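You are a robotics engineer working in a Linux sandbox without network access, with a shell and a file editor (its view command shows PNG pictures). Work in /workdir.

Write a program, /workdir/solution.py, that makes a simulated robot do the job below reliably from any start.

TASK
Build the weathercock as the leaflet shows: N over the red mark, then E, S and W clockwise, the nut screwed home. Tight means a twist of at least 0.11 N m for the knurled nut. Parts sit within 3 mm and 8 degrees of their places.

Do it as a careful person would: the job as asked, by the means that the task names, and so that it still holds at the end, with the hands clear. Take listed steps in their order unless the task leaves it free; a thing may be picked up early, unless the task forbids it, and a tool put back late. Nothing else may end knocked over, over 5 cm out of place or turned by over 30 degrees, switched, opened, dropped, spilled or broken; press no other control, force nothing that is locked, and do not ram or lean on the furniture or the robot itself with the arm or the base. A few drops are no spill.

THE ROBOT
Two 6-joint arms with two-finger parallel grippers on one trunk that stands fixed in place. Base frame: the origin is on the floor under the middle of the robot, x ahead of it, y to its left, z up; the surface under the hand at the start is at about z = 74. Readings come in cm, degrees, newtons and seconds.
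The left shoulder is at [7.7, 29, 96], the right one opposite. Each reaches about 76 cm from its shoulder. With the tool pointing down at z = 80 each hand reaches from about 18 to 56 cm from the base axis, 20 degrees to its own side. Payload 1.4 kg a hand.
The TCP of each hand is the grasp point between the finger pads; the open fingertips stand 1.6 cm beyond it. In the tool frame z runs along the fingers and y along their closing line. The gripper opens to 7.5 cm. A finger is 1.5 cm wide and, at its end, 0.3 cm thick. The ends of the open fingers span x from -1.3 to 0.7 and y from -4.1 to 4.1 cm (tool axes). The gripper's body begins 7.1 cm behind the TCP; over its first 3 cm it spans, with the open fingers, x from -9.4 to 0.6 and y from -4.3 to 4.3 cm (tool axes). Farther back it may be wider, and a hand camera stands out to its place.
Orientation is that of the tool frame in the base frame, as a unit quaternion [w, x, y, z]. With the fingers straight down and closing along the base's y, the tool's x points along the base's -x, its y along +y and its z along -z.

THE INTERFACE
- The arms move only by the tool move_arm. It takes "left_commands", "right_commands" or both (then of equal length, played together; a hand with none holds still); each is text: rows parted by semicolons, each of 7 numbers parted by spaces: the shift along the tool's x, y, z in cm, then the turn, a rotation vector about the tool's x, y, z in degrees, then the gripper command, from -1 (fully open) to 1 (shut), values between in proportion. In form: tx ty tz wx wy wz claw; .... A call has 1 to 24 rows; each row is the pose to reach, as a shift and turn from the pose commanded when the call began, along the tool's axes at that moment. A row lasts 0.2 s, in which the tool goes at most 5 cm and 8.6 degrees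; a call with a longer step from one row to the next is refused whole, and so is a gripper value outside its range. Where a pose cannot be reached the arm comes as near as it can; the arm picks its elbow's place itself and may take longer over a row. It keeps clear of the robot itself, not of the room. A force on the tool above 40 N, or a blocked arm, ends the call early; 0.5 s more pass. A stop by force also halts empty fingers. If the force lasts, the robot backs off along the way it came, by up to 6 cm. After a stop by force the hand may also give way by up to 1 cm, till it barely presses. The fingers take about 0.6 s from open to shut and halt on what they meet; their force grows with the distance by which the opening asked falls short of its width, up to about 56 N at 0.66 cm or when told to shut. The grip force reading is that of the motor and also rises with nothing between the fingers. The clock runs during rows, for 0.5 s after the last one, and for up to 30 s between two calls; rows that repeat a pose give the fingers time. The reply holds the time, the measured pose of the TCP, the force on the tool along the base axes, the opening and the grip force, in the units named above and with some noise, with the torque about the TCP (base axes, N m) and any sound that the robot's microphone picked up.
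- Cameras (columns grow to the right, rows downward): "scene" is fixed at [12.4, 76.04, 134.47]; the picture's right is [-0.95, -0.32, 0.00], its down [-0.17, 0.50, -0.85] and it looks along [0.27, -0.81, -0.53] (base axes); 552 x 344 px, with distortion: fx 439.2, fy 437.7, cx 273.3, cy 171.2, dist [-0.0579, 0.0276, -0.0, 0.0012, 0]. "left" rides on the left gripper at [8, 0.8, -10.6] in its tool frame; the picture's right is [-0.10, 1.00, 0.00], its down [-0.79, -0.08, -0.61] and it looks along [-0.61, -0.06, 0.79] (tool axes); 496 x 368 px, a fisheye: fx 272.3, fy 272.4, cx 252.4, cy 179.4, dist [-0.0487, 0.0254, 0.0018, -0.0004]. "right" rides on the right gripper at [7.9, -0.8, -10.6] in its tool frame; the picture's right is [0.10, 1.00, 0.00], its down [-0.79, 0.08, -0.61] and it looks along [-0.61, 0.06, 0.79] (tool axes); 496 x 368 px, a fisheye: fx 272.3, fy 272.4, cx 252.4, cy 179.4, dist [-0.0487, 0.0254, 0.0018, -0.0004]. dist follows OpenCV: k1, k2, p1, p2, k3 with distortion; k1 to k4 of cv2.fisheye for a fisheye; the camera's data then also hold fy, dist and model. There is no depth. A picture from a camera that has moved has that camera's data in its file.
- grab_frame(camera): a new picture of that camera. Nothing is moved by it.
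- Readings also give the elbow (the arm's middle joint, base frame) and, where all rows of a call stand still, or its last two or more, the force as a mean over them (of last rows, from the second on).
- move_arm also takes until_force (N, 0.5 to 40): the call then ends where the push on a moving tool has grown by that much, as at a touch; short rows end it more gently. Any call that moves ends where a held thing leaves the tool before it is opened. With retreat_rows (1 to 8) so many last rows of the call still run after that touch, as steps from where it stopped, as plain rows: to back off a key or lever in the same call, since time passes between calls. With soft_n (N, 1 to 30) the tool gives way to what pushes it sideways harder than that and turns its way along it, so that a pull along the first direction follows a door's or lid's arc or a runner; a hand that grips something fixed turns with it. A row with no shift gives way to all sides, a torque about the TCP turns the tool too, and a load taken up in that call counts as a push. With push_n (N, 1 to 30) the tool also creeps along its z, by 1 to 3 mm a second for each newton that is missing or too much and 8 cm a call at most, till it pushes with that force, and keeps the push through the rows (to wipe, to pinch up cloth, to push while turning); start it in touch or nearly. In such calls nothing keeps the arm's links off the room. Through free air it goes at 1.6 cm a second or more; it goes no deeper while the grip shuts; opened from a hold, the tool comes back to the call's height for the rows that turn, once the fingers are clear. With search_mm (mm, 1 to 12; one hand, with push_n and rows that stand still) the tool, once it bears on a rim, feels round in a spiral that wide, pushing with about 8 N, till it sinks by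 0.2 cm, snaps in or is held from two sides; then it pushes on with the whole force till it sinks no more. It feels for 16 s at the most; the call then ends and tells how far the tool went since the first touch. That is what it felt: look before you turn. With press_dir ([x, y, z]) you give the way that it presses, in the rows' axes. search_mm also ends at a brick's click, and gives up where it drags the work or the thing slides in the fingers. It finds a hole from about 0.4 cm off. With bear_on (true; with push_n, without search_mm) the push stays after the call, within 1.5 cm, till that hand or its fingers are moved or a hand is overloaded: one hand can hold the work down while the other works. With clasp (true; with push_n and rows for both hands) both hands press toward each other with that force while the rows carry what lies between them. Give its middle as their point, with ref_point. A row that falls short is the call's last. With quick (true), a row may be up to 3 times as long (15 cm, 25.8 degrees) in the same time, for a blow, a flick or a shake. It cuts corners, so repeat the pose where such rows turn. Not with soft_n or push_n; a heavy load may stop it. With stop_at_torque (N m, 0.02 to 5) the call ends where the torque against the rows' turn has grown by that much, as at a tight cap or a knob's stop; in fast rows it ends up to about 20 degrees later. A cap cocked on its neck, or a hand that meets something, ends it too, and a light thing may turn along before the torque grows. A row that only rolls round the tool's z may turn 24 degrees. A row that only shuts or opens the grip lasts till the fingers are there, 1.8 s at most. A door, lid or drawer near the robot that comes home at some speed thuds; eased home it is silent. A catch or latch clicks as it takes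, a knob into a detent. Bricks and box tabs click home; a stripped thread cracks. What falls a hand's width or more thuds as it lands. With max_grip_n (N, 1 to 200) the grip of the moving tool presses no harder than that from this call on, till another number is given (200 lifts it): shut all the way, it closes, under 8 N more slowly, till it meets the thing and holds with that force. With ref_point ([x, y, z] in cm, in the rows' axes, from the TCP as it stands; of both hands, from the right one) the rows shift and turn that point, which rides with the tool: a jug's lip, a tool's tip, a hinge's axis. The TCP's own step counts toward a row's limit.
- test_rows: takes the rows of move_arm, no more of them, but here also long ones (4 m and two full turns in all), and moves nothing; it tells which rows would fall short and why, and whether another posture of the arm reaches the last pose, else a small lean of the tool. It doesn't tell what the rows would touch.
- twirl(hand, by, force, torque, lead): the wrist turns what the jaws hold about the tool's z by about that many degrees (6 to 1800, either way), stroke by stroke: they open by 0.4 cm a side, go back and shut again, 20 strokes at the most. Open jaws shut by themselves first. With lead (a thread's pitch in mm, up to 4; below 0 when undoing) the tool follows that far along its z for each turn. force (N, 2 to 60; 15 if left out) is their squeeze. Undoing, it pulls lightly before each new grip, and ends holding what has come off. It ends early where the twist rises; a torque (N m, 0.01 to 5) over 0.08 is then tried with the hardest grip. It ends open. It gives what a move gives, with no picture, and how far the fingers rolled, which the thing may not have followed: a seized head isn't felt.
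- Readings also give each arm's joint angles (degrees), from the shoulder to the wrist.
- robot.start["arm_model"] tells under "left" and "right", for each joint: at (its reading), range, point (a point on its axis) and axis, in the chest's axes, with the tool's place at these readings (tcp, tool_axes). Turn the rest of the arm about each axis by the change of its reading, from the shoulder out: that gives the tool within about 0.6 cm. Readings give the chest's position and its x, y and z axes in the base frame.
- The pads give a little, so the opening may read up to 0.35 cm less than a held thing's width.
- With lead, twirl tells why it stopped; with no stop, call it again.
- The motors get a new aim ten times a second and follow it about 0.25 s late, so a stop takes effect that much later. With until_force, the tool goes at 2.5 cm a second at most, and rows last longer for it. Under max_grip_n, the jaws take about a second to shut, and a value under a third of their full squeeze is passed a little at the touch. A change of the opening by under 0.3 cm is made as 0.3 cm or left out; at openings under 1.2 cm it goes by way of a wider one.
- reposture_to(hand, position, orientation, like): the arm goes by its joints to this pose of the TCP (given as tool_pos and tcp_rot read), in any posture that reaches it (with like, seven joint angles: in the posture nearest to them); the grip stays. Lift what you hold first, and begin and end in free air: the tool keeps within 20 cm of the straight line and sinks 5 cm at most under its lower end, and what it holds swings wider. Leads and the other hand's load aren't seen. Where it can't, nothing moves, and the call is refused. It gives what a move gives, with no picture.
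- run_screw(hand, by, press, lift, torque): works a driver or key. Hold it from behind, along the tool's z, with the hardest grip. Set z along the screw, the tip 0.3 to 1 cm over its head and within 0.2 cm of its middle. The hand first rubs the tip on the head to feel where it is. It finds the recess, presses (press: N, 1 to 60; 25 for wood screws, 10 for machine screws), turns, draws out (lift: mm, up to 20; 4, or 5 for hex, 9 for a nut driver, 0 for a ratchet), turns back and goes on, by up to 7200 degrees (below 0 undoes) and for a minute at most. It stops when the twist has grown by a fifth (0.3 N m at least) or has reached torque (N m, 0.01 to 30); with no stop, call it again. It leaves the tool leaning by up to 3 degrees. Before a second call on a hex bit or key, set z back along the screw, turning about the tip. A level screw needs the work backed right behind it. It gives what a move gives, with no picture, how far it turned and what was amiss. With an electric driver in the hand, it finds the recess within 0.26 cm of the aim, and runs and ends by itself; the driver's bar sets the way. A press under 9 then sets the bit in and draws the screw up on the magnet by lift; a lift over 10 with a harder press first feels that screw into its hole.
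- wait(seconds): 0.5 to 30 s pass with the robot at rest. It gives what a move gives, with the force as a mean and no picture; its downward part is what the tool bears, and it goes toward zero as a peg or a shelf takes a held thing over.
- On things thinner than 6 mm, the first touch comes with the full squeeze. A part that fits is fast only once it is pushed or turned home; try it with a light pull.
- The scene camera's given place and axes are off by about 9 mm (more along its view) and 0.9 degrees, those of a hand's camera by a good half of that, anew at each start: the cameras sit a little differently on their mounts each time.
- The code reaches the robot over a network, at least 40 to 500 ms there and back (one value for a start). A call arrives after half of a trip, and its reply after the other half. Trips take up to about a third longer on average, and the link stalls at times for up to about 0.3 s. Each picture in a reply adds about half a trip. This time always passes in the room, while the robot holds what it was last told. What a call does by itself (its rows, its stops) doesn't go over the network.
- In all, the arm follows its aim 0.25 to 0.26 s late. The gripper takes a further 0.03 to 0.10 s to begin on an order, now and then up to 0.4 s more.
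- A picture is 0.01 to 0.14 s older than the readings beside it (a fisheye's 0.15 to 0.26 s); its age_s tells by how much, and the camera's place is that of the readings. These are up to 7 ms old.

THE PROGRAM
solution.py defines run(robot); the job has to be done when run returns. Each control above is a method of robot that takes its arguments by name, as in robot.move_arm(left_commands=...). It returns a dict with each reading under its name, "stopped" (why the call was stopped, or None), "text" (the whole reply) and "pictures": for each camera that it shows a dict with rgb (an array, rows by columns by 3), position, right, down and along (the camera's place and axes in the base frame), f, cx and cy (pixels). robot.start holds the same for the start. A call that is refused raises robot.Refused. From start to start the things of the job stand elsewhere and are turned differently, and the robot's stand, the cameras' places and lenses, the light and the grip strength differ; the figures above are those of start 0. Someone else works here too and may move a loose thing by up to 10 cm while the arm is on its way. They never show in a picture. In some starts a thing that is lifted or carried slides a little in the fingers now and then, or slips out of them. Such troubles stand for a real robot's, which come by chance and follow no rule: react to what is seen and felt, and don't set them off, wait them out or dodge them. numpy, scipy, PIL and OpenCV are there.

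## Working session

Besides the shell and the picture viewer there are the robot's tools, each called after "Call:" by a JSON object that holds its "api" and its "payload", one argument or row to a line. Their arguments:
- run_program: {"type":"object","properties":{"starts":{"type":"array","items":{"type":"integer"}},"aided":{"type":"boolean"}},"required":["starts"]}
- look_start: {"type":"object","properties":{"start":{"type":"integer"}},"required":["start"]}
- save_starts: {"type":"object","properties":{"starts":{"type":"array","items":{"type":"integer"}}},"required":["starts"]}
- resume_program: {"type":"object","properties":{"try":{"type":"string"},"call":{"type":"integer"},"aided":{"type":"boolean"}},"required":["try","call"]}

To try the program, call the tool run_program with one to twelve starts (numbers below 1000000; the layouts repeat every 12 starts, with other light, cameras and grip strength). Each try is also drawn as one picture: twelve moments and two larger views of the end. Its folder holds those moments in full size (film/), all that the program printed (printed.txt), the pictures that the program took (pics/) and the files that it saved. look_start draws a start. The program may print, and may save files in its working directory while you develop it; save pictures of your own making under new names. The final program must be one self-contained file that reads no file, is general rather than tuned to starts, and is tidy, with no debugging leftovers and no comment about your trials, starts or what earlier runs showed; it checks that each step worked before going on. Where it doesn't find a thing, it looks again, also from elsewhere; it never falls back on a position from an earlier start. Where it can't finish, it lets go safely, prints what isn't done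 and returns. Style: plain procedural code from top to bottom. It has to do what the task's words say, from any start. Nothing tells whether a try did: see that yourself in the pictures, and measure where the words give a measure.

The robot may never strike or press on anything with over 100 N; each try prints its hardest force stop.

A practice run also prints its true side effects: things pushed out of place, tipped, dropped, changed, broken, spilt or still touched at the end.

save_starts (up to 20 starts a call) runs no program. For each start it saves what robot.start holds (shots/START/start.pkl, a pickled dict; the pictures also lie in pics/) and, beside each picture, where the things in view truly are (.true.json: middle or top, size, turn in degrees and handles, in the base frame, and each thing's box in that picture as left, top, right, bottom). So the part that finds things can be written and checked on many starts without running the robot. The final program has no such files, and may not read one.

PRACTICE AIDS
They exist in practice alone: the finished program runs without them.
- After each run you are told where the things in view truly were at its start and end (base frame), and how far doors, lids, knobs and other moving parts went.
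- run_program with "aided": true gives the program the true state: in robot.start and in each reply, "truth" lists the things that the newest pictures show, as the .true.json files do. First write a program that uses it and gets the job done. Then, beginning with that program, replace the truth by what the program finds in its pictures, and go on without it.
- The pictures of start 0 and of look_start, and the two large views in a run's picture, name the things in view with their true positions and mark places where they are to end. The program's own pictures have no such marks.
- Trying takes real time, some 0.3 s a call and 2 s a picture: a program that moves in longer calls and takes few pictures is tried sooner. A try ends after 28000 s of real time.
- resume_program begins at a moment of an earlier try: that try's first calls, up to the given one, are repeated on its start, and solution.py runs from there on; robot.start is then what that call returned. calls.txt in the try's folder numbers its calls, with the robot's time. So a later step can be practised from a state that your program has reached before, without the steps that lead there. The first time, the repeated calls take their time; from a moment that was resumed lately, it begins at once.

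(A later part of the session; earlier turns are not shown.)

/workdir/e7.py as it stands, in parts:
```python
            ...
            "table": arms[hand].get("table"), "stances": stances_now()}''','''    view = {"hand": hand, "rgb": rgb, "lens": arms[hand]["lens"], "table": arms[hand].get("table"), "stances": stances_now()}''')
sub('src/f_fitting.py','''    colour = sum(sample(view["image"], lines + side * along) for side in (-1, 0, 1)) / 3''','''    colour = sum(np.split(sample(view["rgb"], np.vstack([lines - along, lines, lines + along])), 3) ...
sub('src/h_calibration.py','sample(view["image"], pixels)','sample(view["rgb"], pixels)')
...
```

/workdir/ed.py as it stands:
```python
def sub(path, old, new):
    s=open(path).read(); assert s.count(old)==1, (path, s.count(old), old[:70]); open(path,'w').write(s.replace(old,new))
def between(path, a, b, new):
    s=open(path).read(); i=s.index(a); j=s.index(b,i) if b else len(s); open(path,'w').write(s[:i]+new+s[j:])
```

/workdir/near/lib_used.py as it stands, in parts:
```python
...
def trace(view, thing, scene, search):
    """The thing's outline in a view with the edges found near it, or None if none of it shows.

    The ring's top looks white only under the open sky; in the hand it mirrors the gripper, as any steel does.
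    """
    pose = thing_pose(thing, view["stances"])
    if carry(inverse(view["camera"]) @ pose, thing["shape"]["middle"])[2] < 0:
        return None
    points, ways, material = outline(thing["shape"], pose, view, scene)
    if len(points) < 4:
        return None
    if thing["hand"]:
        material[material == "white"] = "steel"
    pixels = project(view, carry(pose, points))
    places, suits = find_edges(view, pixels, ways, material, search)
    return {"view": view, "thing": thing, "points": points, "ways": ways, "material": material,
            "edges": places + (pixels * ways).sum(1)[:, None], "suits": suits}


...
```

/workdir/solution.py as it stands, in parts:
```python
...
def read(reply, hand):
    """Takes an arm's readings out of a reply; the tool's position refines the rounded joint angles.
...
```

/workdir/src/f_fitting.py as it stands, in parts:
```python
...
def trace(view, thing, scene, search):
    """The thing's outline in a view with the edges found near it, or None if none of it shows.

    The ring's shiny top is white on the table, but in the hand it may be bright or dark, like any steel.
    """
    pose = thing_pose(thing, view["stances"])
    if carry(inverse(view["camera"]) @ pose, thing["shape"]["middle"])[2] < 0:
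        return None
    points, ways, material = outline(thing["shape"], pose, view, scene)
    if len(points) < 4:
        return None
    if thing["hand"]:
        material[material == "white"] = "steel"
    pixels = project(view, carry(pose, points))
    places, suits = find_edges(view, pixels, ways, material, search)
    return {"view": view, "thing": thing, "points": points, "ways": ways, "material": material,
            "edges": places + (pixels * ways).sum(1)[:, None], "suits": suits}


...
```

```bash
cd /workdir; tail -n 8 a.txt | cut -c1-200; ps aux | grep "t45\|t56" | grep -v grep; python3 - <<'EOF'
from ed import *
sub('src/f_fitting.py',"The ring's top looks white only under the open sky; in the hand it mirrors the gripper, as any steel does.","The ring's shiny top is white on the table, but in the hand it may be bright or dark, like any steel.")
EOF
./build.sh d_full.py; tail -5 solution.py
```

```text
    2s S r start t31 az86 p3.0 c4.0 r51 e108 > r seat t90 az52 p3.0 c4.0 r13 e32
    3s W l skew8 t45 az-70 p3.0 c4.0 r23 e49 > l rest(end 29,34) t50 az-90^ p3.0 c4.0 r32 e92 > l rest(end 29,34) t58 az90^ p4.0 c3.3 r35 e105 > l seat t90 az30 p4.0 c3.3 r9 e91
    2s W l start t58 az90^ p4.0 c3.3 r35 e105 > l seat t90 az30 p4.0 c3.3 r9 e91
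    4s small ball l start t54 az-80 p1.6 c0.2 r37 e124 > l seat t54 az-42 p1.6 c0.2 r41 e82
    4s ring l start t52 az-11 p0.5 c3.0 r46 e96 > l seat t52 az-12 p0.5 c3.0 r42 e83
    3s arrow l start t56 az-73 p2.1 c9.0 r17 e38 > l seat t56 az18 p2.1 c9.0 r38 e74
    1s nut l start t54 az-20 p0.7 c3.0 r50 e105 > l seat t54 az-12 p0.7 c3.0 r41 e80
    0s cockerel l start t57 az-90 p5.2 c0.0 r23 e100 > l seat t56 az-72 p5.2 c0.0 r20 e31
def truth_all(name): return _short(link['robot'].all.get(LONG_NAMES.get(name,name)))
main=run
def run(robot):
    try: main(Spy(robot))
    finally: save(); print('cpu %.0f'%time.process_time(),'.'*1500)
```

Call:
{"api": "run_program", "payload": {
  "starts": [60,66,68,69,70,71,61,64,65,63],
  "aided": true
}}

```text
start 60: the program ran to its end; ended at 2951 s after 1217 calls; force stops 0; side effects: none; picture: runs/034_start60/film.png
truly, at the start (base frame, cm): large copper ball middle [54.5, 34.2, 76.3], turned -177.0 degrees; compass hub middle [29.0, -3.4, 75.5], turned -35.0 degrees; north arm middle [60.9, 13.8, 74.6], turned 27.0 degrees; east arm middle [44.9, 14.4, 74.6], turned -1.0 degrees; south arm middle [34.9, 16.6, 74.6], turned -29.0 degrees; west arm middle [43.0, -3.2, 74.6], turned -67.0 degrees; small copper ball middle [47.5, -29.6, 75.6], turned 73.0 degrees; bearing ring middle [55.6, -23.0, 74.4], turned -138.0 degrees; wind arrow middle [27.9, -21.9, 75.2], turned 45.0 degrees; copper cockerel middle [64.9, -26.6, 79.1], turned -64.0 degrees; knurled nut middle [59.1, -15.2, 74.6], turned -43.0 degrees; weathercock foot middle [54.0, -4.0, 83.8], turned -90.0 degrees
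truly, at the end (base frame, cm): large copper ball middle [54.0, -4.1, 78.7], turned -180.0 degrees; compass hub middle [53.9, -4.2, 82.5], turned 91.0 degrees; north arm middle [47.1, -4.3, 83.0], turned -179.0 degrees; east arm middle [53.7, 2.6, 83.0], turned 91.0 degrees; south arm middle [60.7, -4.0, 83.0], turned 1.0 degrees; west arm middle [54.0, -11.1, 83.1], turned -89.0 degrees; small copper ball middle [53.9, -4.2, 85.6], turned 148.0 degrees; bearing ring middle [53.9, -4.1, 87.6], turned -87.0 degrees; wind arrow middle [53.9, -4.1, 89.2], turned -72.0 degrees; copper cockerel middle [53.7, -3.6, 96.9], turned -68.0 degrees; knurled nut middle [53.9, -4.1, 91.2], turned -25.0 degrees
ockerel 1193 cpu 377 rss 202/290
  [1193] cockerel l seat t59 az-68 p5.2 c4.0 r28
  [1198] in hand 0.96 [-0.06 -0.03  0.2 ] [-0.4  1.2 -0.2] s0.65/354 [-0.06  0.18 -0.08] [ 0.   0.  -0.3] s0.83/1056 [-0.01 -0.   -0.  ] [-0.  -0.   0.5] s0.80/479 [ 0.01  0.   -0.  ] [-0.  -0.   0.2] s0.86/254 like 0.94 T[53.9, -4.1, 100.6] y-67 t2
  [1202] over [0.02 0.04 0.13] 2
  [1203] touched [-0.13 -0.04 -0.26] aim [0. 0.]
  [1204] worked [0.1  0.29 0.21] by [ 0.23  0.34 -1.39] [1.21 0.65 0.6 ]
  [1206] lower [ 0.02 -0.04  0.03] 0.4 [0.2, 0.3, 3.1]
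  [1208] in hand 0.96 [-0.01 -0.01  0.11] [-0.1  0.2  0.1] s0.66/350 [-0.   -0.13 -0.05] [ 0.   0.  -0.5] s0.83/1078 [-0.01 -0.    0.  ] [ 0.  -0.   0.3] s0.81/513 [ 0.  0. -0.] [ 0.  -0.   0.4] s0.84/265 like 0.93 T[53.7, -3.6, 96.9] y-68 t0
  [1208] down [ 0.02 -0.01  0.04]
  [1213] seated [-0.02 -0.01  0.06] [ 0.1 -0.2  1.2] s0.67/414 like 0.94 T[53.7, -3.6, 96.9] y-68 t0
CHECKPOINT cockerel 1215 cpu 380 rss 203/290
The weathercock is built.
cpu 380 ............................................................................................................................................................................................................................................................................................................................................................................................................................................................................................................................................................................................................................................................................................................................................................................................................................................................................................................................................................................................................................................................................................................................................................................................................................................................................................................................................................................................................................................................................................................................................................

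start 66: the program ran to its end; ended at 2368 s after 1025 calls; force stops 0; side effects: none; picture: runs/034_start66/film.png
truly, at the start (base frame, cm): large copper ball middle [30.5, 38.9, 76.3], turned -57.0 degrees; compass hub middle [50.3, 26.8, 75.5], turned -154.0 degrees; north arm middle [58.5, 46.1, 74.6], turned -177.0 degrees; east arm middle [63.9, 29.1, 74.6], turned -109.0 degrees; south arm middle [34.8, 12.1, 74.6], turned -111.0 degrees; west arm middle [32.8, 26.6, 74.6], turned 128.0 degrees; small copper ball middle [55.2, -5.9, 75.6], turned 27.0 degrees; bearing ring middle [66.0, 9.4, 74.4], turned 74.0 degrees; wind arrow middle [27.8, -14.5, 75.2], turned 101.0 degrees; copper cockerel middle [47.5, -19.3, 79.1], turned 68.0 degrees; knurled nut middle [45.5, -1.7, 74.6], turned -153.0 degrees; weathercock foot middle [54.0, 11.0, 83.8], turned -90.0 degrees
truly, at the end (base frame, cm): large copper ball middle [54.0, 11.1, 78.7], turned -91.0 degrees; compass hub middle [53.9, 11.0, 82.5], turned 176.0 degrees; north arm middle [47.2, 11.5, 83.0], turned 176.0 degrees; east arm middle [54.4, 17.8, 83.0], turned 86.0 degrees; south arm middle [60.8, 10.6, 83.0], turned -4.0 degrees; west arm middle [53.5, 4.1, 83.1], turned -94.0 degrees; small copper ball middle [53.9, 11.0, 85.6], turned 6.0 degrees; bearing ring middle [54.0, 11.0, 87.6], turned 95.0 degrees; wind arrow middle [54.0, 11.0, 89.2], turned -73.0 degrees; copper cockerel middle [53.8, 11.5, 96.9], turned -74.0 degrees; knurled nut middle [53.9, 11.0, 91.2], turned -117.0 degrees
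INT cockerel 995 cpu 276 rss 199/289
  [995] cockerel l seat t56 az-74 p5.2 c4.0 r31
  [1001] in hand 0.94 [-0.06 -0.03  0.2 ] [0.1 0.2 0.2] s0.65/331 [ 0.06 -0.01  0.  ] [0.  0.  0.1] s0.81/1213 [-0.02  0.02  0.  ] [-0.  -0.   0.1] s0.80/648 [ 0.01  0.01 -0.01] [-0.  -0.  -0.5] s0.86/194 like 0.95 T[53.7, 11.3, 100.7] y-74 t1
  [1010] over [-0.06  0.    0.27] 7
  [1011] touched [ 0.11 -0.1  -0.06] aim [0. 0.]
  [1012] worked [0.02 0.13 0.6 ] by [-0.09  0.23 -1.2 ] [1.11 1.07 0.56]
  [1014] lower [ 0.09  0.02 -0.02] 0.2 [0.1, 0.9, 0.9]
  [1016] in hand 0.94 [-0.02 -0.01  0.05] [-0.2 -0.1  0. ] s0.62/332 [0.07 0.01 0.03] [-0.   0.   0.3] s0.81/1261 [-0.01  0.    0.01] [ 0.   0.  -0.3] s0.78/715 [0.01 0.   0.01] [-0.  -0.  -0.5] s0.85/235 like 0.94 T[53.8, 11.5, 96.9] y-74 t0
  [1016] down [ 0.05 -0.1   0.04]
  [1021] seated [ 0.   -0.08  0.08] [ 0.2 -0.2  0.2] s0.66/362 like 0.94 T[53.8, 11.5, 96.9] y-74 t0
CHECKPOINT cockerel 1023 cpu 279 rss 199/289
The weathercock is built.
cpu 279 .........................................................................................................................................................................................................................................................................................................................................................................................................................................................................................................................................................................................................................................................................................................................................................................................................................................................................................................................................................................................................................................................................................................................................................................................................................................................................................................................................................................................................................................................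...................................................................................................

start 68: the program ran to its end; ended at 2227 s after 967 calls; force stops 0; side effects: none; picture: runs/034_start68/film.png
truly, at the start (base frame, cm): large copper ball middle [45.9, 24.7, 76.3], turned -114.0 degrees; compass hub middle [56.7, 20.4, 75.5], turned -30.0 degrees; north arm middle [35.4, 19.4, 74.6], turned -138.0 degrees; east arm middle [66.4, 21.5, 74.6], turned 91.0 degrees; south arm middle [39.2, 40.9, 74.6], turned -34.0 degrees; west arm middle [42.4, 9.3, 74.6], turned -179.0 degrees; small copper ball middle [45.8, -30.3, 75.6], turned -20.0 degrees; bearing ring middle [45.9, -17.2, 74.4], turned 144.0 degrees; wind arrow middle [27.3, -25.6, 75.2], turned -44.0 degrees; copper cockerel middle [70.8, -28.6, 79.1], turned -125.0 degrees; knurled nut middle [60.1, -13.0, 74.6], turned 95.0 degrees; weathercock foot middle [54.0, 1.0, 83.8], turned -90.0 degrees
truly, at the end (base frame, cm): large copper ball middle [53.9, 1.0, 78.7], turned 74.0 degrees; compass hub middle [53.9, 1.0, 82.5], turned -91.0 degrees; north arm middle [47.1, 1.2, 83.0], turned 179.0 degrees; east arm middle [54.1, 7.8, 83.0], turned 89.0 degrees; south arm middle [60.8, 0.8, 83.0], turned -1.0 degrees; west arm middle [53.8, -5.9, 83.1], turned -91.0 degrees; small copper ball middle [54.0, 0.9, 85.6], turned -29.0 degrees; bearing ring middle [54.0, 1.0, 87.6], turned 111.0 degrees; wind arrow middle [54.0, 1.0, 89.2], turned -73.0 degrees; copper cockerel middle [53.8, 1.6, 96.9], turned -71.0 degrees; knurled nut middle [53.9, 1.0, 91.2], turned 96.0 degrees
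82.8] y-88 t1
CHECKPOINT cockerel 941 cpu 247 rss 197/289
  [941] cockerel l seat t61 az-73 p5.2 c4.0 r30
  [946] in hand 0.94 [-0.   -0.02  0.03] [ 0.1 -0.1  0.5] s0.77/331 [0.07 0.13 0.06] [-0.  -0.  -0.2] s0.80/954 [ 0.01 -0.02  0.  ] [-0. -0.  0.] s0.79/470 [0.   0.01 0.01] [-0.   0.   0.2] s0.82/221 like 0.93 T[53.7, 1.2, 100.7] y-71 t0
  [954] over [0.03 0.01 0.31] 6
  [955] touched [ 0.06  0.04 -0.24] aim [0. 0.]
  [956] worked [0.1 0.4 0.1] by [ 0.04  0.36 -1.51] [1.34 0.94 0.36]
  [956] lower [0.1 0.4 0.1] 1.7 [7.9, -2.4, -1.8]
  [958] in hand 0.94 [-0.03 -0.01  0.13] [-0.1  0.1 -0.1] s0.70/308 [-0.02 -0.03 -0.08] [-0.   0.  -0.1] s0.80/984 [ 0.   -0.01  0.  ] [-0.   0.   0.1] s0.79/502 [-0.01  0.01  0.01] [-0.  -0.   0.4] s0.81/222 like 0.90 T[53.8, 1.5, 97.0] y-71 t2
  [958] down [-0.03  0.11  0.08]
  [963] seated [-0.03  0.03  0.06] [ 0.2 -0.2  0.5] s0.77/335 like 0.91 T[53.8, 1.6, 96.9] y-71 t0
CHECKPOINT cockerel 965 cpu 250 rss 198/289
The weathercock is built.
cpu 251 .........................................................................................................................................................................................................................................................................................................................................................................................................................................................................................................................................................................................................................................................................................................................................................................................................................................................................................................................................................................................................................................................................................................................................................................................................................................................................................................................................................................................................................................................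...................................................................................................

start 69: the program ran to its end; ended at 2228 s after 1037 calls; force stops 0; side effects: none; picture: runs/034_start69/film.png
truly, at the start (base frame, cm): large copper ball middle [37.5, 12.6, 76.3], turned 127.0 degrees; compass hub middle [66.4, 31.8, 75.5], turned 6.0 degrees; north arm middle [37.3, 45.2, 74.6], turned -3.0 degrees; east arm middle [70.8, 52.6, 74.6], turned -40.0 degrees; south arm middle [35.9, 26.8, 74.6], turned -105.0 degrees; west arm middle [52.9, 26.3, 74.6], turned 145.0 degrees; small copper ball middle [45.1, -25.6, 75.6], turned -161.0 degrees; bearing ring middle [55.3, -9.5, 74.4], turned -80.0 degrees; wind arrow middle [48.6, -1.7, 75.2], turned 12.0 degrees; copper cockerel middle [34.5, -22.9, 79.1], turned -26.0 degrees; knurled nut middle [65.7, 0.7, 74.6], turned 85.0 degrees; weathercock foot middle [54.0, 11.0, 83.8], turned -90.0 degrees
truly, at the end (base frame, cm): large copper ball middle [54.0, 11.0, 78.7], turned 1.0 degrees; compass hub middle [53.9, 11.0, 82.5], turned -2.0 degrees; north arm middle [47.2, 11.2, 83.0], turned 178.0 degrees; east arm middle [54.2, 17.8, 83.0], turned 88.0 degrees; south arm middle [60.8, 10.8, 83.0], turned -2.0 degrees; west arm middle [53.7, 4.1, 83.1], turned -92.0 degrees; small copper ball middle [53.9, 11.0, 85.6], turned -110.0 degrees; bearing ring middle [54.0, 10.9, 87.6], turned -48.0 degrees; wind arrow middle [53.9, 11.0, 89.2], turned -73.0 degrees; copper cockerel middle [53.8, 11.5, 96.9], turned -75.0 degrees; knurled nut middle [54.0, 11.0, 91.2], turned 92.0 degrees
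OINT cockerel 1008 cpu 237 rss 191/289
  [1008] cockerel l seat t55 az-74 p5.2 c4.0 r29
  [1014] in hand 0.96 [-0.04 -0.01  0.07] [0.1 0.7 0. ] s0.70/331 [0.06 0.13 0.07] [-0.   0.   0.1] s0.80/1183 [-0. -0. -0.] [-0.  -0.   0.2] s0.81/605 [-0.02 -0.01 -0.01] [-0.   0.  -1.1] s0.82/217 like 0.95 T[53.8, 11.6, 100.8] y-74 t2
  [1023] over [-0.08  0.03  0.15] 7
  [1024] touched [ 0.13 -0.02 -0.13] aim [0. 0.]
  [1025] worked [-0.02  0.25  0.25] by [-0.14  0.26 -1.47] [ 0.85  1.38 -0.06]
  [1026] lower [0.06 0.08 0.07] 0.3 [9.0, 0.0, 2.4]
  [1028] in hand 0.96 [ 0.   -0.02  0.12] [-0.   0.1  0.3] s0.62/329 [-0.01 -0.03 -0.  ] [0. 0. 0.] s0.81/1183 [ 0.02 -0.    0.  ] [-0.   0.   0.1] s0.81/633 [ 0.01 -0.01  0.  ] [-0.   0.   0.7] s0.87/237 like 0.94 T[53.8, 11.5, 96.9] y-75 t1
  [1028] down [ 0.06 -0.03  0.05]
  [1033] seated [ 0.01 -0.01  0.05] [-0.2 -0.  -0.1] s0.71/400 like 0.94 T[53.8, 11.5, 96.9] y-75 t0
CHECKPOINT cockerel 1035 cpu 240 rss 191/289
The weathercock is built.
cpu 240 .........................................................................................................................................................................................................................................................................................................................................................................................................................................................................................................................................................................................................................................................................................................................................................................................................................................................................................................................................................................................................................................................................................................................................................................................................................................................................................................................................................................................................................................................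...................................................................................................

start 70: the program ran to its end; ended at 2199 s after 888 calls; force stops 0; side effects: none; picture: runs/034_start70/film.png
truly, at the start (base frame, cm): large copper ball middle [25.7, 21.1, 76.3], turned 50.0 degrees; compass hub middle [51.3, 17.3, 75.5], turned 147.0 degrees; north arm middle [47.8, 40.7, 74.6], turned -14.0 degrees; east arm middle [41.0, 24.4, 75.8], turned 86.0 degrees; south arm middle [67.4, 36.8, 74.6], turned 116.0 degrees; west arm middle [34.6, 25.1, 74.6], turned -146.0 degrees; small copper ball middle [68.8, -12.2, 75.6], turned -83.0 degrees; bearing ring middle [35.4, -6.5, 74.4], turned 166.0 degrees; wind arrow middle [34.5, -38.9, 75.2], turned -178.0 degrees; copper cockerel middle [48.1, -25.3, 79.1], turned 2.0 degrees; knurled nut middle [52.5, -19.1, 74.6], turned -13.0 degrees; weathercock foot middle [54.0, 1.0, 83.8], turned -90.0 degrees
truly, at the end (base frame, cm): large copper ball middle [54.0, 1.0, 78.7], turned -168.0 degrees; compass hub middle [54.0, 1.0, 82.5], turned 92.0 degrees; north arm middle [47.2, 0.8, 83.0], turned -178.0 degrees; east arm middle [53.8, 7.8, 83.0], turned 92.0 degrees; south arm middle [60.8, 1.2, 83.0], turned 2.0 degrees; west arm middle [54.1, -5.9, 83.1], turned -88.0 degrees; small copper ball middle [54.0, 1.0, 85.6], turned -73.0 degrees; bearing ring middle [54.0, 1.0, 87.6], turned 106.0 degrees; wind arrow middle [54.0, 1.0, 89.2], turned -68.0 degrees; copper cockerel middle [53.7, 1.5, 96.9], turned -64.0 degrees; knurled nut middle [54.0, 1.0, 91.2], turned 31.0 degrees
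 y-54 t2
CHECKPOINT cockerel 864 cpu 225 rss 190/289
  [864] cockerel l seat t60 az-64 p5.2 c4.0 r35
  [870] in hand 0.97 [-0.03 -0.05  0.19] [ 0.1 -0.   0.2] s0.69/355 [0.07 0.06 0.02] [-0.  0. -0.] s0.81/1176 [ 0.01 -0.01  0.01] [0.  0.  0.1] s0.78/647 [-0.    0.01 -0.  ] [-0.   0.  -0.4] s0.90/222 like 0.93 T[53.9, 1.2, 101.1] y-64 t1
  [875] over [-0.05  0.02  0.29] 3
  [876] touched [ 0.06 -0.04 -0.3 ] aim [0. 0.]
  [877] worked [0.08 0.29 0.11] by [ 0.01  0.33 -1.44] [1.17 0.98 0.34]
  [877] lower [0.08 0.29 0.11] 1.6 [5.3, -2.0, -1.1]
  [879] in hand 0.97 [-0.05 -0.01  0.1 ] [ 0.3 -0.4 -0.1] s0.65/350 [ 0.06 -0.    0.05] [-0.   0.  -0.1] s0.82/1229 [-0.   -0.01  0.  ] [ 0.  -0.   0.1] s0.79/690 [-0.  0.  0.] [-0.  -0.   0.1] s0.89/240 like 0.91 T[53.8, 1.4, 97.0] y-64 t2
  [879] down [-0.02  0.01  0.08]
  [884] seated [-0.01 -0.    0.06] [-0.2 -0.3  0.5] s0.66/367 like 0.93 T[53.7, 1.5, 96.9] y-64 t0
CHECKPOINT cockerel 886 cpu 228 rss 191/289
The weathercock is built.
cpu 228 .........................................................................................................................................................................................................................................................................................................................................................................................................................................................................................................................................................................................................................................................................................................................................................................................................................................................................................................................................................................................................................................................................................................................................................................................................................................................................................................................................................................................................................................................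...................................................................................................

start 71: the program ran to its end; ended at 1786 s after 848 calls; force stops 0; side effects: none; picture: runs/034_start71/film.png
truly, at the start (base frame, cm): large copper ball middle [47.4, 25.3, 76.3], turned -47.0 degrees; compass hub middle [57.6, 26.2, 75.5], turned 173.0 degrees; north arm middle [63.0, 39.2, 74.6], turned 61.0 degrees; east arm middle [47.8, 50.3, 75.8], turned 65.0 degrees; south arm middle [38.9, 35.1, 74.6], turned -37.0 degrees; west arm middle [33.5, 10.4, 74.6], turned -90.0 degrees; small copper ball middle [38.5, -3.0, 75.6], turned -31.0 degrees; bearing ring middle [67.6, -19.3, 74.4], turned -133.0 degrees; wind arrow middle [47.1, -10.9, 75.2], turned -79.0 degrees; copper cockerel middle [60.4, -5.5, 79.1], turned -114.0 degrees; knurled nut middle [37.9, -29.2, 74.6], turned -120.0 degrees; weathercock foot middle [54.0, 11.0, 83.8], turned -90.0 degrees
truly, at the end (base frame, cm): large copper ball middle [53.9, 10.9, 78.7], turned -61.0 degrees; compass hub middle [53.9, 10.9, 82.5], turned 178.0 degrees; north arm middle [47.2, 11.2, 83.0], turned 178.0 degrees; east arm middle [54.2, 17.7, 83.0], turned 88.0 degrees; south arm middle [60.8, 10.7, 83.0], turned -2.0 degrees; west arm middle [53.7, 4.0, 83.1], turned -92.0 degrees; small copper ball middle [54.0, 10.9, 85.6], turned 26.0 degrees; bearing ring middle [53.9, 11.0, 87.6], turned -97.0 degrees; wind arrow middle [53.9, 11.0, 89.2], turned -73.0 degrees; copper cockerel middle [53.8, 11.5, 96.9], turned -73.0 degrees; knurled nut middle [53.9, 11.0, 91.2], turned -89.0 degrees
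.96 [-0.08 -0.04 -0.01] [-0.  -0.3 -1.6] s0.67/183 like 0.96 T[39.0, -6.2, 82.6] y-88 t2
CHECKPOINT cockerel 817 cpu 199 rss 191/289
  [817] cockerel l seat t51 az-74 p5.2 c4.0 r29
  [824] in hand 0.96 [-0.05 -0.03  0.14] [0.3 0.9 0.4] s0.66/393 [-0.06  0.01  0.11] [0.  0.  0.6] s0.83/1226 [0.01 0.01 0.01] [-0.   0.  -0.5] s0.82/648 [0.   0.   0.01] [ 0.  -0.  -0.4] s0.87/225 like 0.96 T[54.1, 11.4, 100.6] y-74 t1
  [833] over [ 0.04 -0.03  0.33] 7
  [834] touched [ 0.03 -0.02 -0.39] aim [0. 0.]
  [837] lower [ 0.15 -0.02  0.12] 0.4 [4.6, 0.7, 1.0]
  [839] in hand 0.96 [ 0.01 -0.01  0.07] [-0.  -0.4  0.1] s0.69/373 [ 0.06 -0.16  0.02] [0.  0.  0.4] s0.83/1241 [-0.01  0.01  0.  ] [-0.   0.  -0.5] s0.83/708 [ 0. -0. -0.] [ 0.   0.  -0.1] s0.88/233 like 0.95 T[53.8, 11.6, 96.9] y-73 t0
  [839] down [0.08 0.01 0.03]
  [844] seated [0.02 0.02 0.04] [-0.4 -0.3 -0.3] s0.77/397 like 0.95 T[53.8, 11.5, 96.9] y-73 t0
CHECKPOINT cockerel 846 cpu 214 rss 191/289
The weathercock is built.
cpu 214 .........................................................................................................................................................................................................................................................................................................................................................................................................................................................................................................................................................................................................................................................................................................................................................................................................................................................................................................................................................................................................................................................................................................................................................................................................................................................................................................................................................................................................................................................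...................................................................................................

start 61: the program ran to its end; ended at 2310 s after 1033 calls; force stops 0; side effects: none; picture: runs/034_start61/film.png
truly, at the start (base frame, cm): large copper ball middle [33.4, 11.6, 76.3], turned 89.0 degrees; compass hub middle [55.3, 16.6, 75.5], turned -95.0 degrees; north arm middle [37.7, 23.0, 74.6], turned 87.0 degrees; east arm middle [64.0, 27.4, 74.6], turned -94.0 degrees; south arm middle [68.9, 37.8, 74.6], turned -120.0 degrees; west arm middle [57.7, 47.1, 74.6], turned -67.0 degrees; small copper ball middle [33.6, 1.7, 75.6], turned 136.0 degrees; bearing ring middle [44.6, -37.9, 74.4], turned 1.0 degrees; wind arrow middle [30.6, -18.8, 75.2], turned -57.0 degrees; copper cockerel middle [60.2, -30.6, 79.1], turned 125.0 degrees; knurled nut middle [41.8, -8.1, 74.6], turned 168.0 degrees
truly, at the end (base frame, cm): large copper ball middle [53.9, 1.0, 78.7], turned 38.0 degrees; compass hub middle [53.9, 1.0, 82.5], turned -92.0 degrees; north arm middle [47.1, 1.3, 83.0], turned 178.0 degrees; east arm middle [54.2, 7.8, 83.0], turned 88.0 degrees; south arm middle [60.8, 0.8, 83.0], turned -2.0 degrees; west arm middle [53.7, -5.9, 83.1], turned -92.0 degrees; small copper ball middle [54.0, 1.1, 85.6], turned 76.0 degrees; bearing ring middle [54.0, 1.0, 87.6], turned 72.0 degrees; wind arrow middle [53.9, 1.0, 89.2], turned -70.0 degrees; copper cockerel middle [53.8, 1.5, 96.9], turned -69.0 degrees; knurled nut middle [53.9, 1.0, 91.2], turned -174.0 degrees
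ECKPOINT cockerel 1006 cpu 264 rss 191/289
  [1006] cockerel l seat t60 az-69 p5.2 c4.0 r31
  [1011] in hand 0.96 [-0.01 -0.01  0.09] [0.2 0.2 0.2] s0.70/335 [ 0.02  0.01 -0.08] [ 0.   0.  -0.5] s0.80/994 [ 0.02 -0.01  0.  ] [-0.   0.   0.5] s0.78/460 [0.   0.01 0.  ] [-0.  -0.   0.7] s0.84/223 like 0.94 T[53.4, 1.5, 100.4] y-69 t2
  [1018] over [-0.02 -0.03  0.24] 5
  [1019] touched [ 0.2  -0.02 -0.13] aim [0. 0.]
  [1020] worked [0.06 0.25 0.18] by [-0.13  0.27 -1.55] [1.21 1.52 0.33]
  [1022] lower [0.09 0.06 0.03] 0.6 [-0.3, 0.2, 2.1]
  [1024] in hand 0.96 [-0.02 -0.01  0.13] [-0.  -0.  -0.1] s0.66/306 [ 0.02 -0.11 -0.03] [ 0.   0.  -0.4] s0.81/998 [ 0. -0.  0.] [-0.   0.   0.3] s0.78/498 [-0.01  0.    0.  ] [ 0.  -0.   0.3] s0.85/245 like 0.93 T[53.7, 1.5, 96.9] y-69 t0
  [1024] down [ 0.05 -0.02  0.01]
  [1029] seated [-0.01  0.01  0.03] [-0.2 -0.3  0.9] s0.73/326 like 0.94 T[53.8, 1.5, 96.9] y-69 t0
CHECKPOINT cockerel 1031 cpu 269 rss 191/289
The weathercock is built.
cpu 270 .........................................................................................................................................................................................................................................................................................................................................................................................................................................................................................................................................................................................................................................................................................................................................................................................................................................................................................................................................................................................................................................................................................................................................................................................................................................................................................................................................................................................................................................................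...................................................................................................

start 64: the program ran to its end; ended at 2252 s after 938 calls; force stops 0; side effects: none; picture: runs/034_start64/film.png
truly, at the start (base frame, cm): large copper ball middle [32.9, 15.4, 76.3], turned -123.0 degrees; compass hub middle [61.1, 11.0, 75.5], turned 81.0 degrees; north arm middle [48.9, 13.4, 74.6], turned 84.0 degrees; east arm middle [69.9, 33.5, 74.6], turned -124.0 degrees; south arm middle [34.6, 5.3, 74.6], turned 134.0 degrees; west arm middle [52.2, 32.9, 75.7], turned 28.0 degrees; small copper ball middle [38.0, -46.0, 75.6], turned -51.0 degrees; bearing ring middle [49.0, -28.9, 74.4], turned 64.0 degrees; wind arrow middle [37.4, -18.3, 75.2], turned -157.0 degrees; copper cockerel middle [70.6, -35.3, 79.1], turned -83.0 degrees; knurled nut middle [54.4, -16.8, 74.6], turned -105.0 degrees; weathercock foot middle [54.0, -4.0, 83.8], turned -90.0 degrees
truly, at the end (base frame, cm): large copper ball middle [53.8, -4.0, 78.7], turned 175.0 degrees; compass hub middle [53.8, -4.0, 82.5], turned 90.0 degrees; north arm middle [47.0, -4.0, 83.0], turned 180.0 degrees; east arm middle [53.8, 2.8, 83.0], turned 90.0 degrees; south arm middle [60.7, -4.0, 83.0], turned 0.0 degrees; west arm middle [53.8, -10.9, 83.1], turned -90.0 degrees; small copper ball middle [53.8, -4.0, 85.6], turned -42.0 degrees; bearing ring middle [53.8, -3.9, 87.6], turned 144.0 degrees; wind arrow middle [53.8, -3.9, 89.2], turned -68.0 degrees; copper cockerel middle [53.6, -3.4, 96.9], turned -66.0 degrees; knurled nut middle [53.8, -4.0, 91.2], turned -116.0 degrees
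0.95 [ 0.   -0.02 -0.03] [-0.1  0.3 -0.5] s0.81/135 like 0.92 T[37.6, -20.9, 82.2] y-56 t2
CHECKPOINT cockerel 916 cpu 258 rss 191/289
  [916] cockerel l seat t60 az-64 p5.2 c4.0 r31
  [922] in hand 0.95 [-0.04 -0.01  0.18] [-0.3  0.9 -0.3] s0.73/247 [-0.02 -0.05  0.02] [-0.  0.  0.] s0.75/886 [-0.   -0.01  0.  ] [ 0.  -0.   0.2] s0.73/424 [ 0.    0.   -0.01] [0.  0.  0.2] s0.80/225 like 0.91 T[53.6, -3.7, 100.9] y-66 t1
  [925] over [0.03 0.03 0.3 ] 1
  [926] touched [-0.05  0.07 -0.55] aim [0. 0.]
  [927] lower [0.06 0.07 0.05] 0.1 [0.0, 0.4, 1.7]
  [929] in hand 0.95 [0.03 0.01 0.02] [ 0.  -0.4 -0.5] s0.62/276 [-0.   -0.07 -0.07] [-0.  -0.  -0.1] s0.77/900 [-0.01 -0.01  0.  ] [ 0. -0. -0.] s0.75/458 [-0.   -0.   -0.01] [-0. -0.  0.] s0.80/242 like 0.89 T[53.6, -3.4, 97.1] y-66 t0
  [929] down [0.06 0.05 0.15]
  [934] seated [0.04 0.02 0.09] [ 0.1  0.1 -0.4] s0.72/302 like 0.91 T[53.6, -3.4, 96.9] y-66 t0
CHECKPOINT cockerel 936 cpu 260 rss 191/289
The weathercock is built.
cpu 260 .........................................................................................................................................................................................................................................................................................................................................................................................................................................................................................................................................................................................................................................................................................................................................................................................................................................................................................................................................................................................................................................................................................................................................................................................................................................................................................................................................................................................................................................................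...................................................................................................

start 65: the program ran to its end; ended at 2137 s after 931 calls; force stops 0; side effects: none; picture: runs/034_start65/film.png
truly, at the start (base frame, cm): large copper ball middle [35.7, 14.5, 76.3], turned 57.0 degrees; compass hub middle [44.2, 33.2, 75.5], turned 142.0 degrees; north arm middle [43.1, 47.5, 74.6], turned -69.0 degrees; east arm middle [69.2, 32.5, 74.6], turned 175.0 degrees; south arm middle [75.1, 42.6, 74.6], turned -157.0 degrees; west arm middle [59.1, 31.3, 74.6], turned 71.0 degrees; small copper ball middle [35.8, 3.5, 75.6], turned -87.0 degrees; bearing ring middle [49.5, 0.5, 74.4], turned 151.0 degrees; wind arrow middle [48.1, -24.2, 75.2], turned -161.0 degrees; copper cockerel middle [62.5, -1.7, 79.1], turned -129.0 degrees; knurled nut middle [43.9, -3.0, 74.6], turned 65.0 degrees; weathercock foot middle [59.0, 16.0, 83.8], turned -90.0 degrees
truly, at the end (base frame, cm): large copper ball middle [58.9, 16.1, 78.7], turned -149.0 degrees; compass hub middle [58.9, 16.0, 82.5], turned 180.0 degrees; north arm middle [52.2, 16.1, 83.0], turned 180.0 degrees; east arm middle [59.0, 22.8, 83.0], turned 90.0 degrees; south arm middle [65.8, 16.0, 83.0], turned 0.0 degrees; west arm middle [58.9, 9.1, 83.1], turned -90.0 degrees; small copper ball middle [58.9, 16.0, 85.6], turned -14.0 degrees; bearing ring middle [58.9, 16.0, 87.6], turned 144.0 degrees; wind arrow middle [59.0, 16.0, 89.2], turned -74.0 degrees; copper cockerel middle [58.7, 16.5, 96.9], turned -71.0 degrees; knurled nut middle [58.9, 16.0, 91.2], turned 52.0 degrees
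KPOINT cockerel 902 cpu 240 rss 227/289
  [902] cockerel l seat t60 az-73 p5.2 c4.0 r22
  [908] in hand 0.97 [-0.03 -0.01  0.14] [ 0.  -0.1  0. ] s0.71/400 [ 0.15  0.24 -0.04] [0.  0.  0.5] s0.78/1207 [ 0.01  0.02 -0.01] [ 0.  -0.  -0.5] s0.76/578 [ 0.01  0.   -0.  ] [ 0.   0.  -0.5] s0.83/241 like 0.94 T[58.8, 16.1, 100.4] y-72 t1
  [917] over [-0.08  0.04 -0.08] 7
  [918] touched [ 0.13  0.04 -0.13] aim [0. 0.]
  [919] worked [0.02 0.38 0.15] by [-0.11  0.34 -1.57] [1.17 1.65 0.39]
  [920] lower [0.02 0.08 0.11] 0.5 [9.0, 1.3, 1.2]
  [922] in hand 0.97 [-0.02  0.    0.07] [-0.   0.1 -0.1] s0.67/391 [-0.   -0.04  0.04] [ 0.  -0.   0.3] s0.78/1243 [ 0.01  0.   -0.01] [-0.  -0.  -0.4] s0.76/633 [-0.   -0.01  0.01] [-0.  -0.  -0.6] s0.86/278 like 0.93 T[58.8, 16.5, 96.9] y-71 t1
  [922] down [-0.   -0.01  0.03]
  [927] seated [-0.03  0.01  0.04] [-0.2 -0.2 -0.3] s0.71/397 like 0.92 T[58.7, 16.5, 96.9] y-71 t0
CHECKPOINT cockerel 929 cpu 243 rss 227/289
The weathercock is built.
cpu 243 .........................................................................................................................................................................................................................................................................................................................................................................................................................................................................................................................................................................................................................................................................................................................................................................................................................................................................................................................................................................................................................................................................................................................................................................................................................................................................................................................................................................................................................................................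...................................................................................................

start 63: the program ran to its end; ended at 2122 s after 921 calls; force stops 0; side effects: none; picture: runs/034_start63/film.png
truly, at the start (base frame, cm): large copper ball middle [43.3, 18.2, 76.3], turned 172.0 degrees; compass hub middle [56.5, 22.2, 75.5], turned 148.0 degrees; north arm middle [70.4, 10.8, 74.6], turned 42.0 degrees; east arm middle [34.5, 33.8, 74.6], turned 129.0 degrees; south arm middle [64.3, 35.7, 74.6], turned 106.0 degrees; west arm middle [33.0, 10.2, 74.6], turned -12.0 degrees; small copper ball middle [33.0, -10.5, 75.6], turned 78.0 degrees; bearing ring middle [43.0, -40.8, 74.4], turned -53.0 degrees; wind arrow middle [47.2, -20.6, 75.2], turned 50.0 degrees; copper cockerel middle [63.1, -15.1, 79.1], turned -156.0 degrees; knurled nut middle [38.1, -1.5, 74.6], turned -34.0 degrees; weathercock foot middle [54.0, 1.0, 83.8], turned -90.0 degrees
truly, at the end (base frame, cm): large copper ball middle [53.9, 1.0, 78.7], turned 106.0 degrees; compass hub middle [53.8, 1.0, 82.5], turned 89.0 degrees; north arm middle [47.0, 1.1, 83.0], turned 179.0 degrees; east arm middle [53.9, 7.8, 83.0], turned 89.0 degrees; south arm middle [60.7, 0.8, 83.0], turned -1.0 degrees; west arm middle [53.7, -5.9, 83.1], turned -91.0 degrees; small copper ball middle [53.9, 1.0, 85.6], turned 124.0 degrees; bearing ring middle [53.9, 1.0, 87.6], turned 38.0 degrees; wind arrow middle [53.9, 1.0, 89.2], turned -71.0 degrees; copper cockerel middle [53.6, 1.5, 96.9], turned -70.0 degrees; knurled nut middle [53.8, 1.0, 91.2], turned -84.0 degrees
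t2
CHECKPOINT cockerel 893 cpu 256 rss 195/289
  [893] cockerel l seat t55 az-68 p5.2 c4.0 r31
  [898] in hand 0.94 [-0.07 -0.02  0.2 ] [-0.3  1.1  0.1] s0.73/350 [ 0.03  0.01 -0.07] [ 0.  -0.  -0.4] s0.79/1030 [-0.  0.  0.] [-0.   0.   0.3] s0.78/486 [-0.    0.02  0.01] [-0.   0.   0.2] s0.81/226 like 0.92 T[53.8, 1.2, 100.4] y-69 t2
  [907] over [-0.03  0.04  0.29] 7
  [908] touched [ 0.03 -0.16 -0.24] aim [0. 0.]
  [909] worked [0.04 0.15 0.17] by [ 0.01  0.31 -1.44] [1.09 1.21 0.19]
  [910] lower [ 0.04 -0.01  0.1 ] 0.2 [2.1, -0.7, -0.8]
  [912] in hand 0.94 [-0.04 -0.01  0.14] [0.2 0.2 0.1] s0.65/330 [ 0.02 -0.16 -0.03] [-0.   0.  -0.7] s0.81/1043 [-0.01 -0.01 -0.  ] [-0.   0.   0.5] s0.79/539 [0.   0.02 0.  ] [-0.   0.   0.5] s0.85/248 like 0.89 T[53.6, 1.5, 96.9] y-70 t1
  [912] down [-0.04 -0.01  0.01]
  [917] seated [-0.04  0.01  0.03] [-0.1 -0.   1.1] s0.72/335 like 0.92 T[53.6, 1.5, 96.9] y-70 t0
CHECKPOINT cockerel 919 cpu 263 rss 195/289
The weathercock is built.
cpu 263 .........................................................................................................................................................................................................................................................................................................................................................................................................................................................................................................................................................................................................................................................................................................................................................................................................................................................................................................................................................................................................................................................................................................................................................................................................................................................................................................................................................................................................................................................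...................................................................................................
```

```bash
cd /workdir; rm -rf src_ctx9; cp -r src src_ctx9; for d in runs/034_start*; do echo "== $d"; grep -E "Trouble|!!|rethought|aside|no room|nut is home|Traceback" $d/printed.txt | cut -c1-200; done
```

```text
== runs/034_start60
!! call 203 stopped in row 7 (right hand): the held thing left the tool; the commanded pose is now the measured one []
Trouble: the right arm did not get there (stopped in row 7 (right hand): the held thing left the tool; the commanded pose is now the measured one).
!! call 298 stopped in row 6 (right hand): the held thing left the tool; the commanded pose is now the measured one []
Trouble: the right arm did not get there (stopped in row 6 (right hand): the held thing left the tool; the commanded pose is now the measured one).
!! call 521 None [('right hand out of reach, approached as far as the arm can', 'row 23 (row 23: the arm would meet the other arm; short by 2.0 cm and 3.0 degrees)')]
Trouble: the right arm did not get there (out of reach).
The nut is home; it held a twist of 0.24 N m.
== runs/034_start61
!! call 153 stopped in row 6 (left hand): the held thing left the tool; the commanded pose is now the measured one []
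Trouble: the left arm did not get there (stopped in row 6 (left hand): the held thing left the tool; the commanded pose is now the measured one).
The nut is home; it held a twist of 0.33 N m.
== runs/034_start63
The nut is home; it held a twist of 0.37 N m.
== runs/034_start64
The nut is home; it held a twist of 0.27 N m.
== runs/034_start65
The nut is home; it held a twist of 0.24 N m.
== runs/034_start66
  [131] ring aside l start t52 az-49 p0.5 c3.0 r26 > l rest(g 38,-11) t52 az-54 p0.5 c3.0 r48
  [142] ring aside l rest(g 38,-11) t53 az-54 p0.5 c7.0 r48
Trouble: the nut is not where it was.
The nut is home; it held a twist of 0.29 N m.
== runs/034_start68
Trouble: the small ball is not where it was.
The nut is home; it held a twist of 0.20 N m.
== runs/034_start69
The nut is home; it held a twist of 0.29 N m.
== runs/034_start70
The nut is home; it held a twist of 0.28 N m.
== runs/034_start71
The nut is home; it held a twist of 0.22 N m.
```

View /workdir/runs/034_start66/film.png

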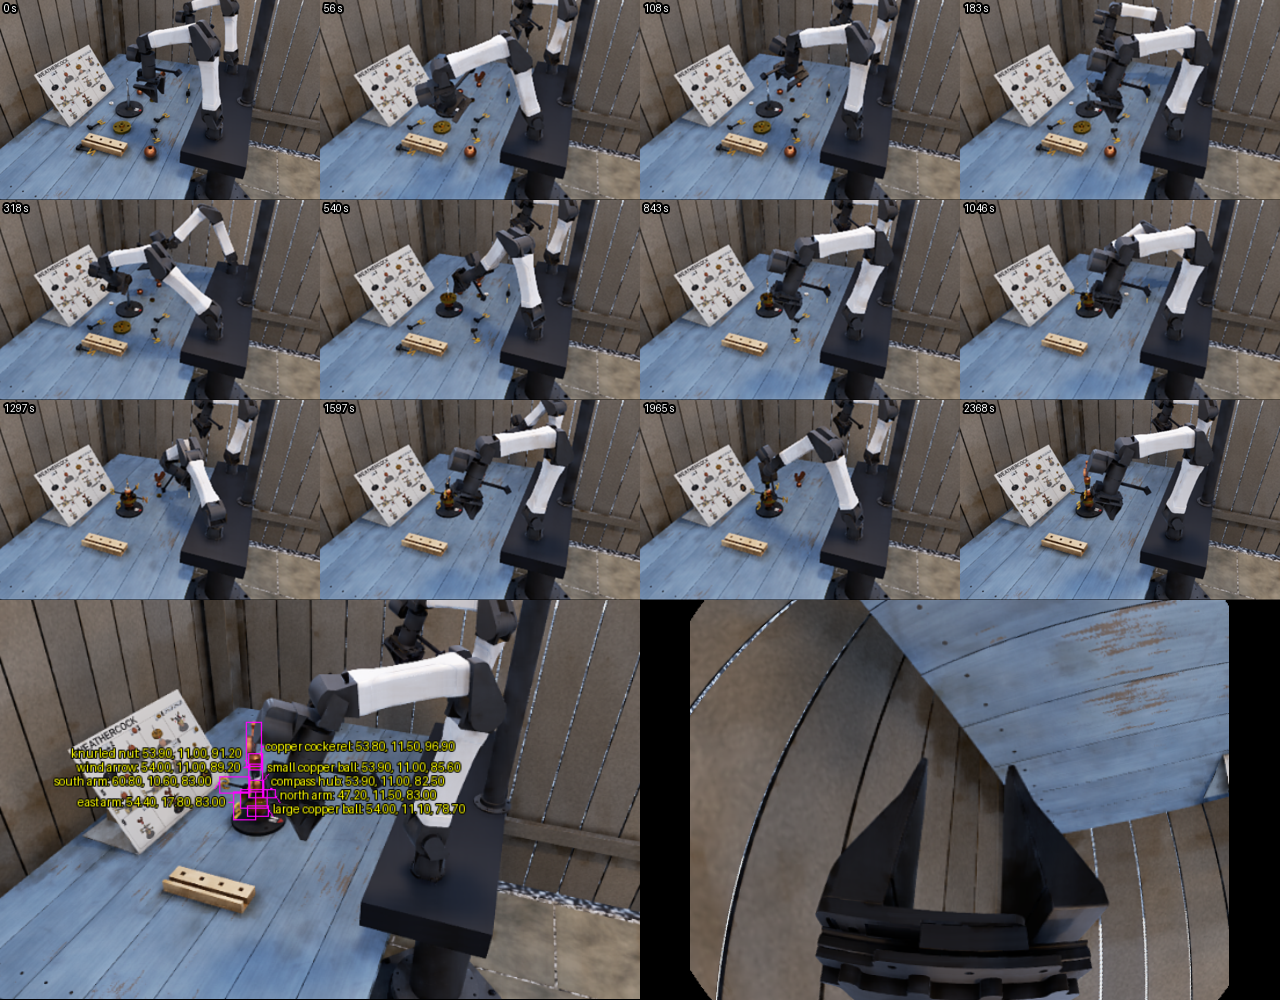

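```bash
cd /workdir && cat build.sh && ./build.sh && wc -l solution.py && grep -nE "say\(|checkpoint|truth|DBG|open\(|pickle|imwrite|imread|TODO|start [0-9]" solution.py | head -30; python -m pyflakes solution.py 2>&1 | head
```

```text
#!/bin/bash
# ./build.sh            -> final program (lines ending in "# DBG" dropped);  ./build.sh tail.py -> program with a dev tail
cd /workdir
if [ -z "$1" ]; then cat src/*.py | grep -v '# DBG$' > solution.py; else cat src/*.py dev_base.py "$@" > solution.py; fi
cat src/*.py > lib.py
python3 -m py_compile solution.py
2221 solution.py
python3.13: No module named pyflakes
```

```bash
cd /workdir && cat > unused.py <<'EOF'
import ast, sys, builtins
src = open('solution.py').read()
tree = ast.parse(src)
defs = {}
for n in tree.body:
    if isinstance(n, ast.FunctionDef): defs[n.name] = n.lineno
    elif isinstance(n, ast.ClassDef): defs[n.name] = n.lineno
    elif isinstance(n, ast.Assign):
        for t in n.targets:
            for m in ast.walk(t):
                if isinstance(m, ast.Name): defs[m.id] = n.lineno
    elif isinstance(n, (ast.Import, ast.ImportFrom)):
        for a in n.names: defs[(a.asname or a.name).split('.')[0]] = n.lineno
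loads = {}
for n in ast.walk(tree):
    if isinstance(n, ast.Name) and isinstance(n.ctx, ast.Load): loads[n.id] = loads.get(n.id, 0) + 1
print('unused top-level:', [(k, v) for k, v in defs.items() if k not in loads and k != 'run'])
for f in ast.walk(tree):
    if isinstance(f, ast.FunctionDef):
        st = {m.id for m in ast.walk(f) if isinstance(m, ast.Name) and isinstance(m.ctx, ast.Store)}
        ld = {m.id for m in ast.walk(f) if isinstance(m, ast.Name) and isinstance(m.ctx, ast.Load)}
        args = {a.arg for a in f.args.args + f.args.kwonlyargs}
        un = [(x) for x in (st | args) - ld if x != '_']
        if un: print(f.name, f.lineno, 'unused:', un)
for f in tree.body:
    if isinstance(f, ast.FunctionDef):
        st = {m.id for m in ast.walk(f) if isinstance(m, ast.Name) and isinstance(m.ctx, ast.Store)}
        st |= {a.arg for g in ast.walk(f) if isinstance(g, (ast.FunctionDef, ast.Lambda)) for a in g.args.args + g.args.kwonlyargs + ([g.args.vararg] if g.args.vararg else []) + ([g.args.kwarg] if g.args.kwarg else [])}
        st |= {g.name for g in ast.walk(f) if isinstance(g, ast.FunctionDef)}
        st |= {g.name for g in ast.walk(f) if isinstance(g, ast.ExceptHandler) and g.name}
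        ld = {m.id for m in ast.walk(f) if isinstance(m, ast.Name) and isinstance(m.ctx, ast.Load)}
        und = [x for x in ld if x not in st and x not in defs and not hasattr(builtins, x)]
        if und: print(f.name, 'UNDEFINED', und)
print('max line', max(len(l) for l in src.splitlines()))
EOF
python unused.py; grep -n "print(" solution.py; grep -n "#" solution.py | head -120
```

```text
unused top-level: [('wrap', 74), ('angle_between', 82)]
put_down 1798 unused: ['grasp']
insert 1959 unused: ['grasp']
max line 137
2069:    print("The nut is home; it held a twist of %.2f N m." % held)
2205:        print("Trouble: %s." % trouble)
2221:    print("Not done: %s." % ", ".join(to_do()) if to_do() else "The weathercock is built.")
25:# ---------------------------------------------------------------- poses
102:# ---------------------------------------------------------------- the arms' kinematics
195:# ---------------------------------------------------------------- moving
359:# ---------------------------------------------------------------- the hand cameras
430:# ---------------------------------------------------------------- shapes, each a set of convex pieces
599:# ---------------------------------------------------------------- fitting shapes to pictures
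806:# ---------------------------------------------------------------- keeping clear
962:# ---------------------------------------------------------------- calibration
1189:# ---------------------------------------------------------------- finding things on the table
1393:# ---------------------------------------------------------------- planning grasps
1399:# Where on the fingers a thing may be held, as x and z of the tool, and what that costs.
1409:# For each part: the points to hold it by, the closing lines there, its width, and what that costs.
1641:# ---------------------------------------------------------------- looking closely
1679:# ---------------------------------------------------------------- picking up and putting down
1823:# ---------------------------------------------------------------- building in
1983:# ---------------------------------------------------------------- screwing the nut home
2072:# ---------------------------------------------------------------- the job
```

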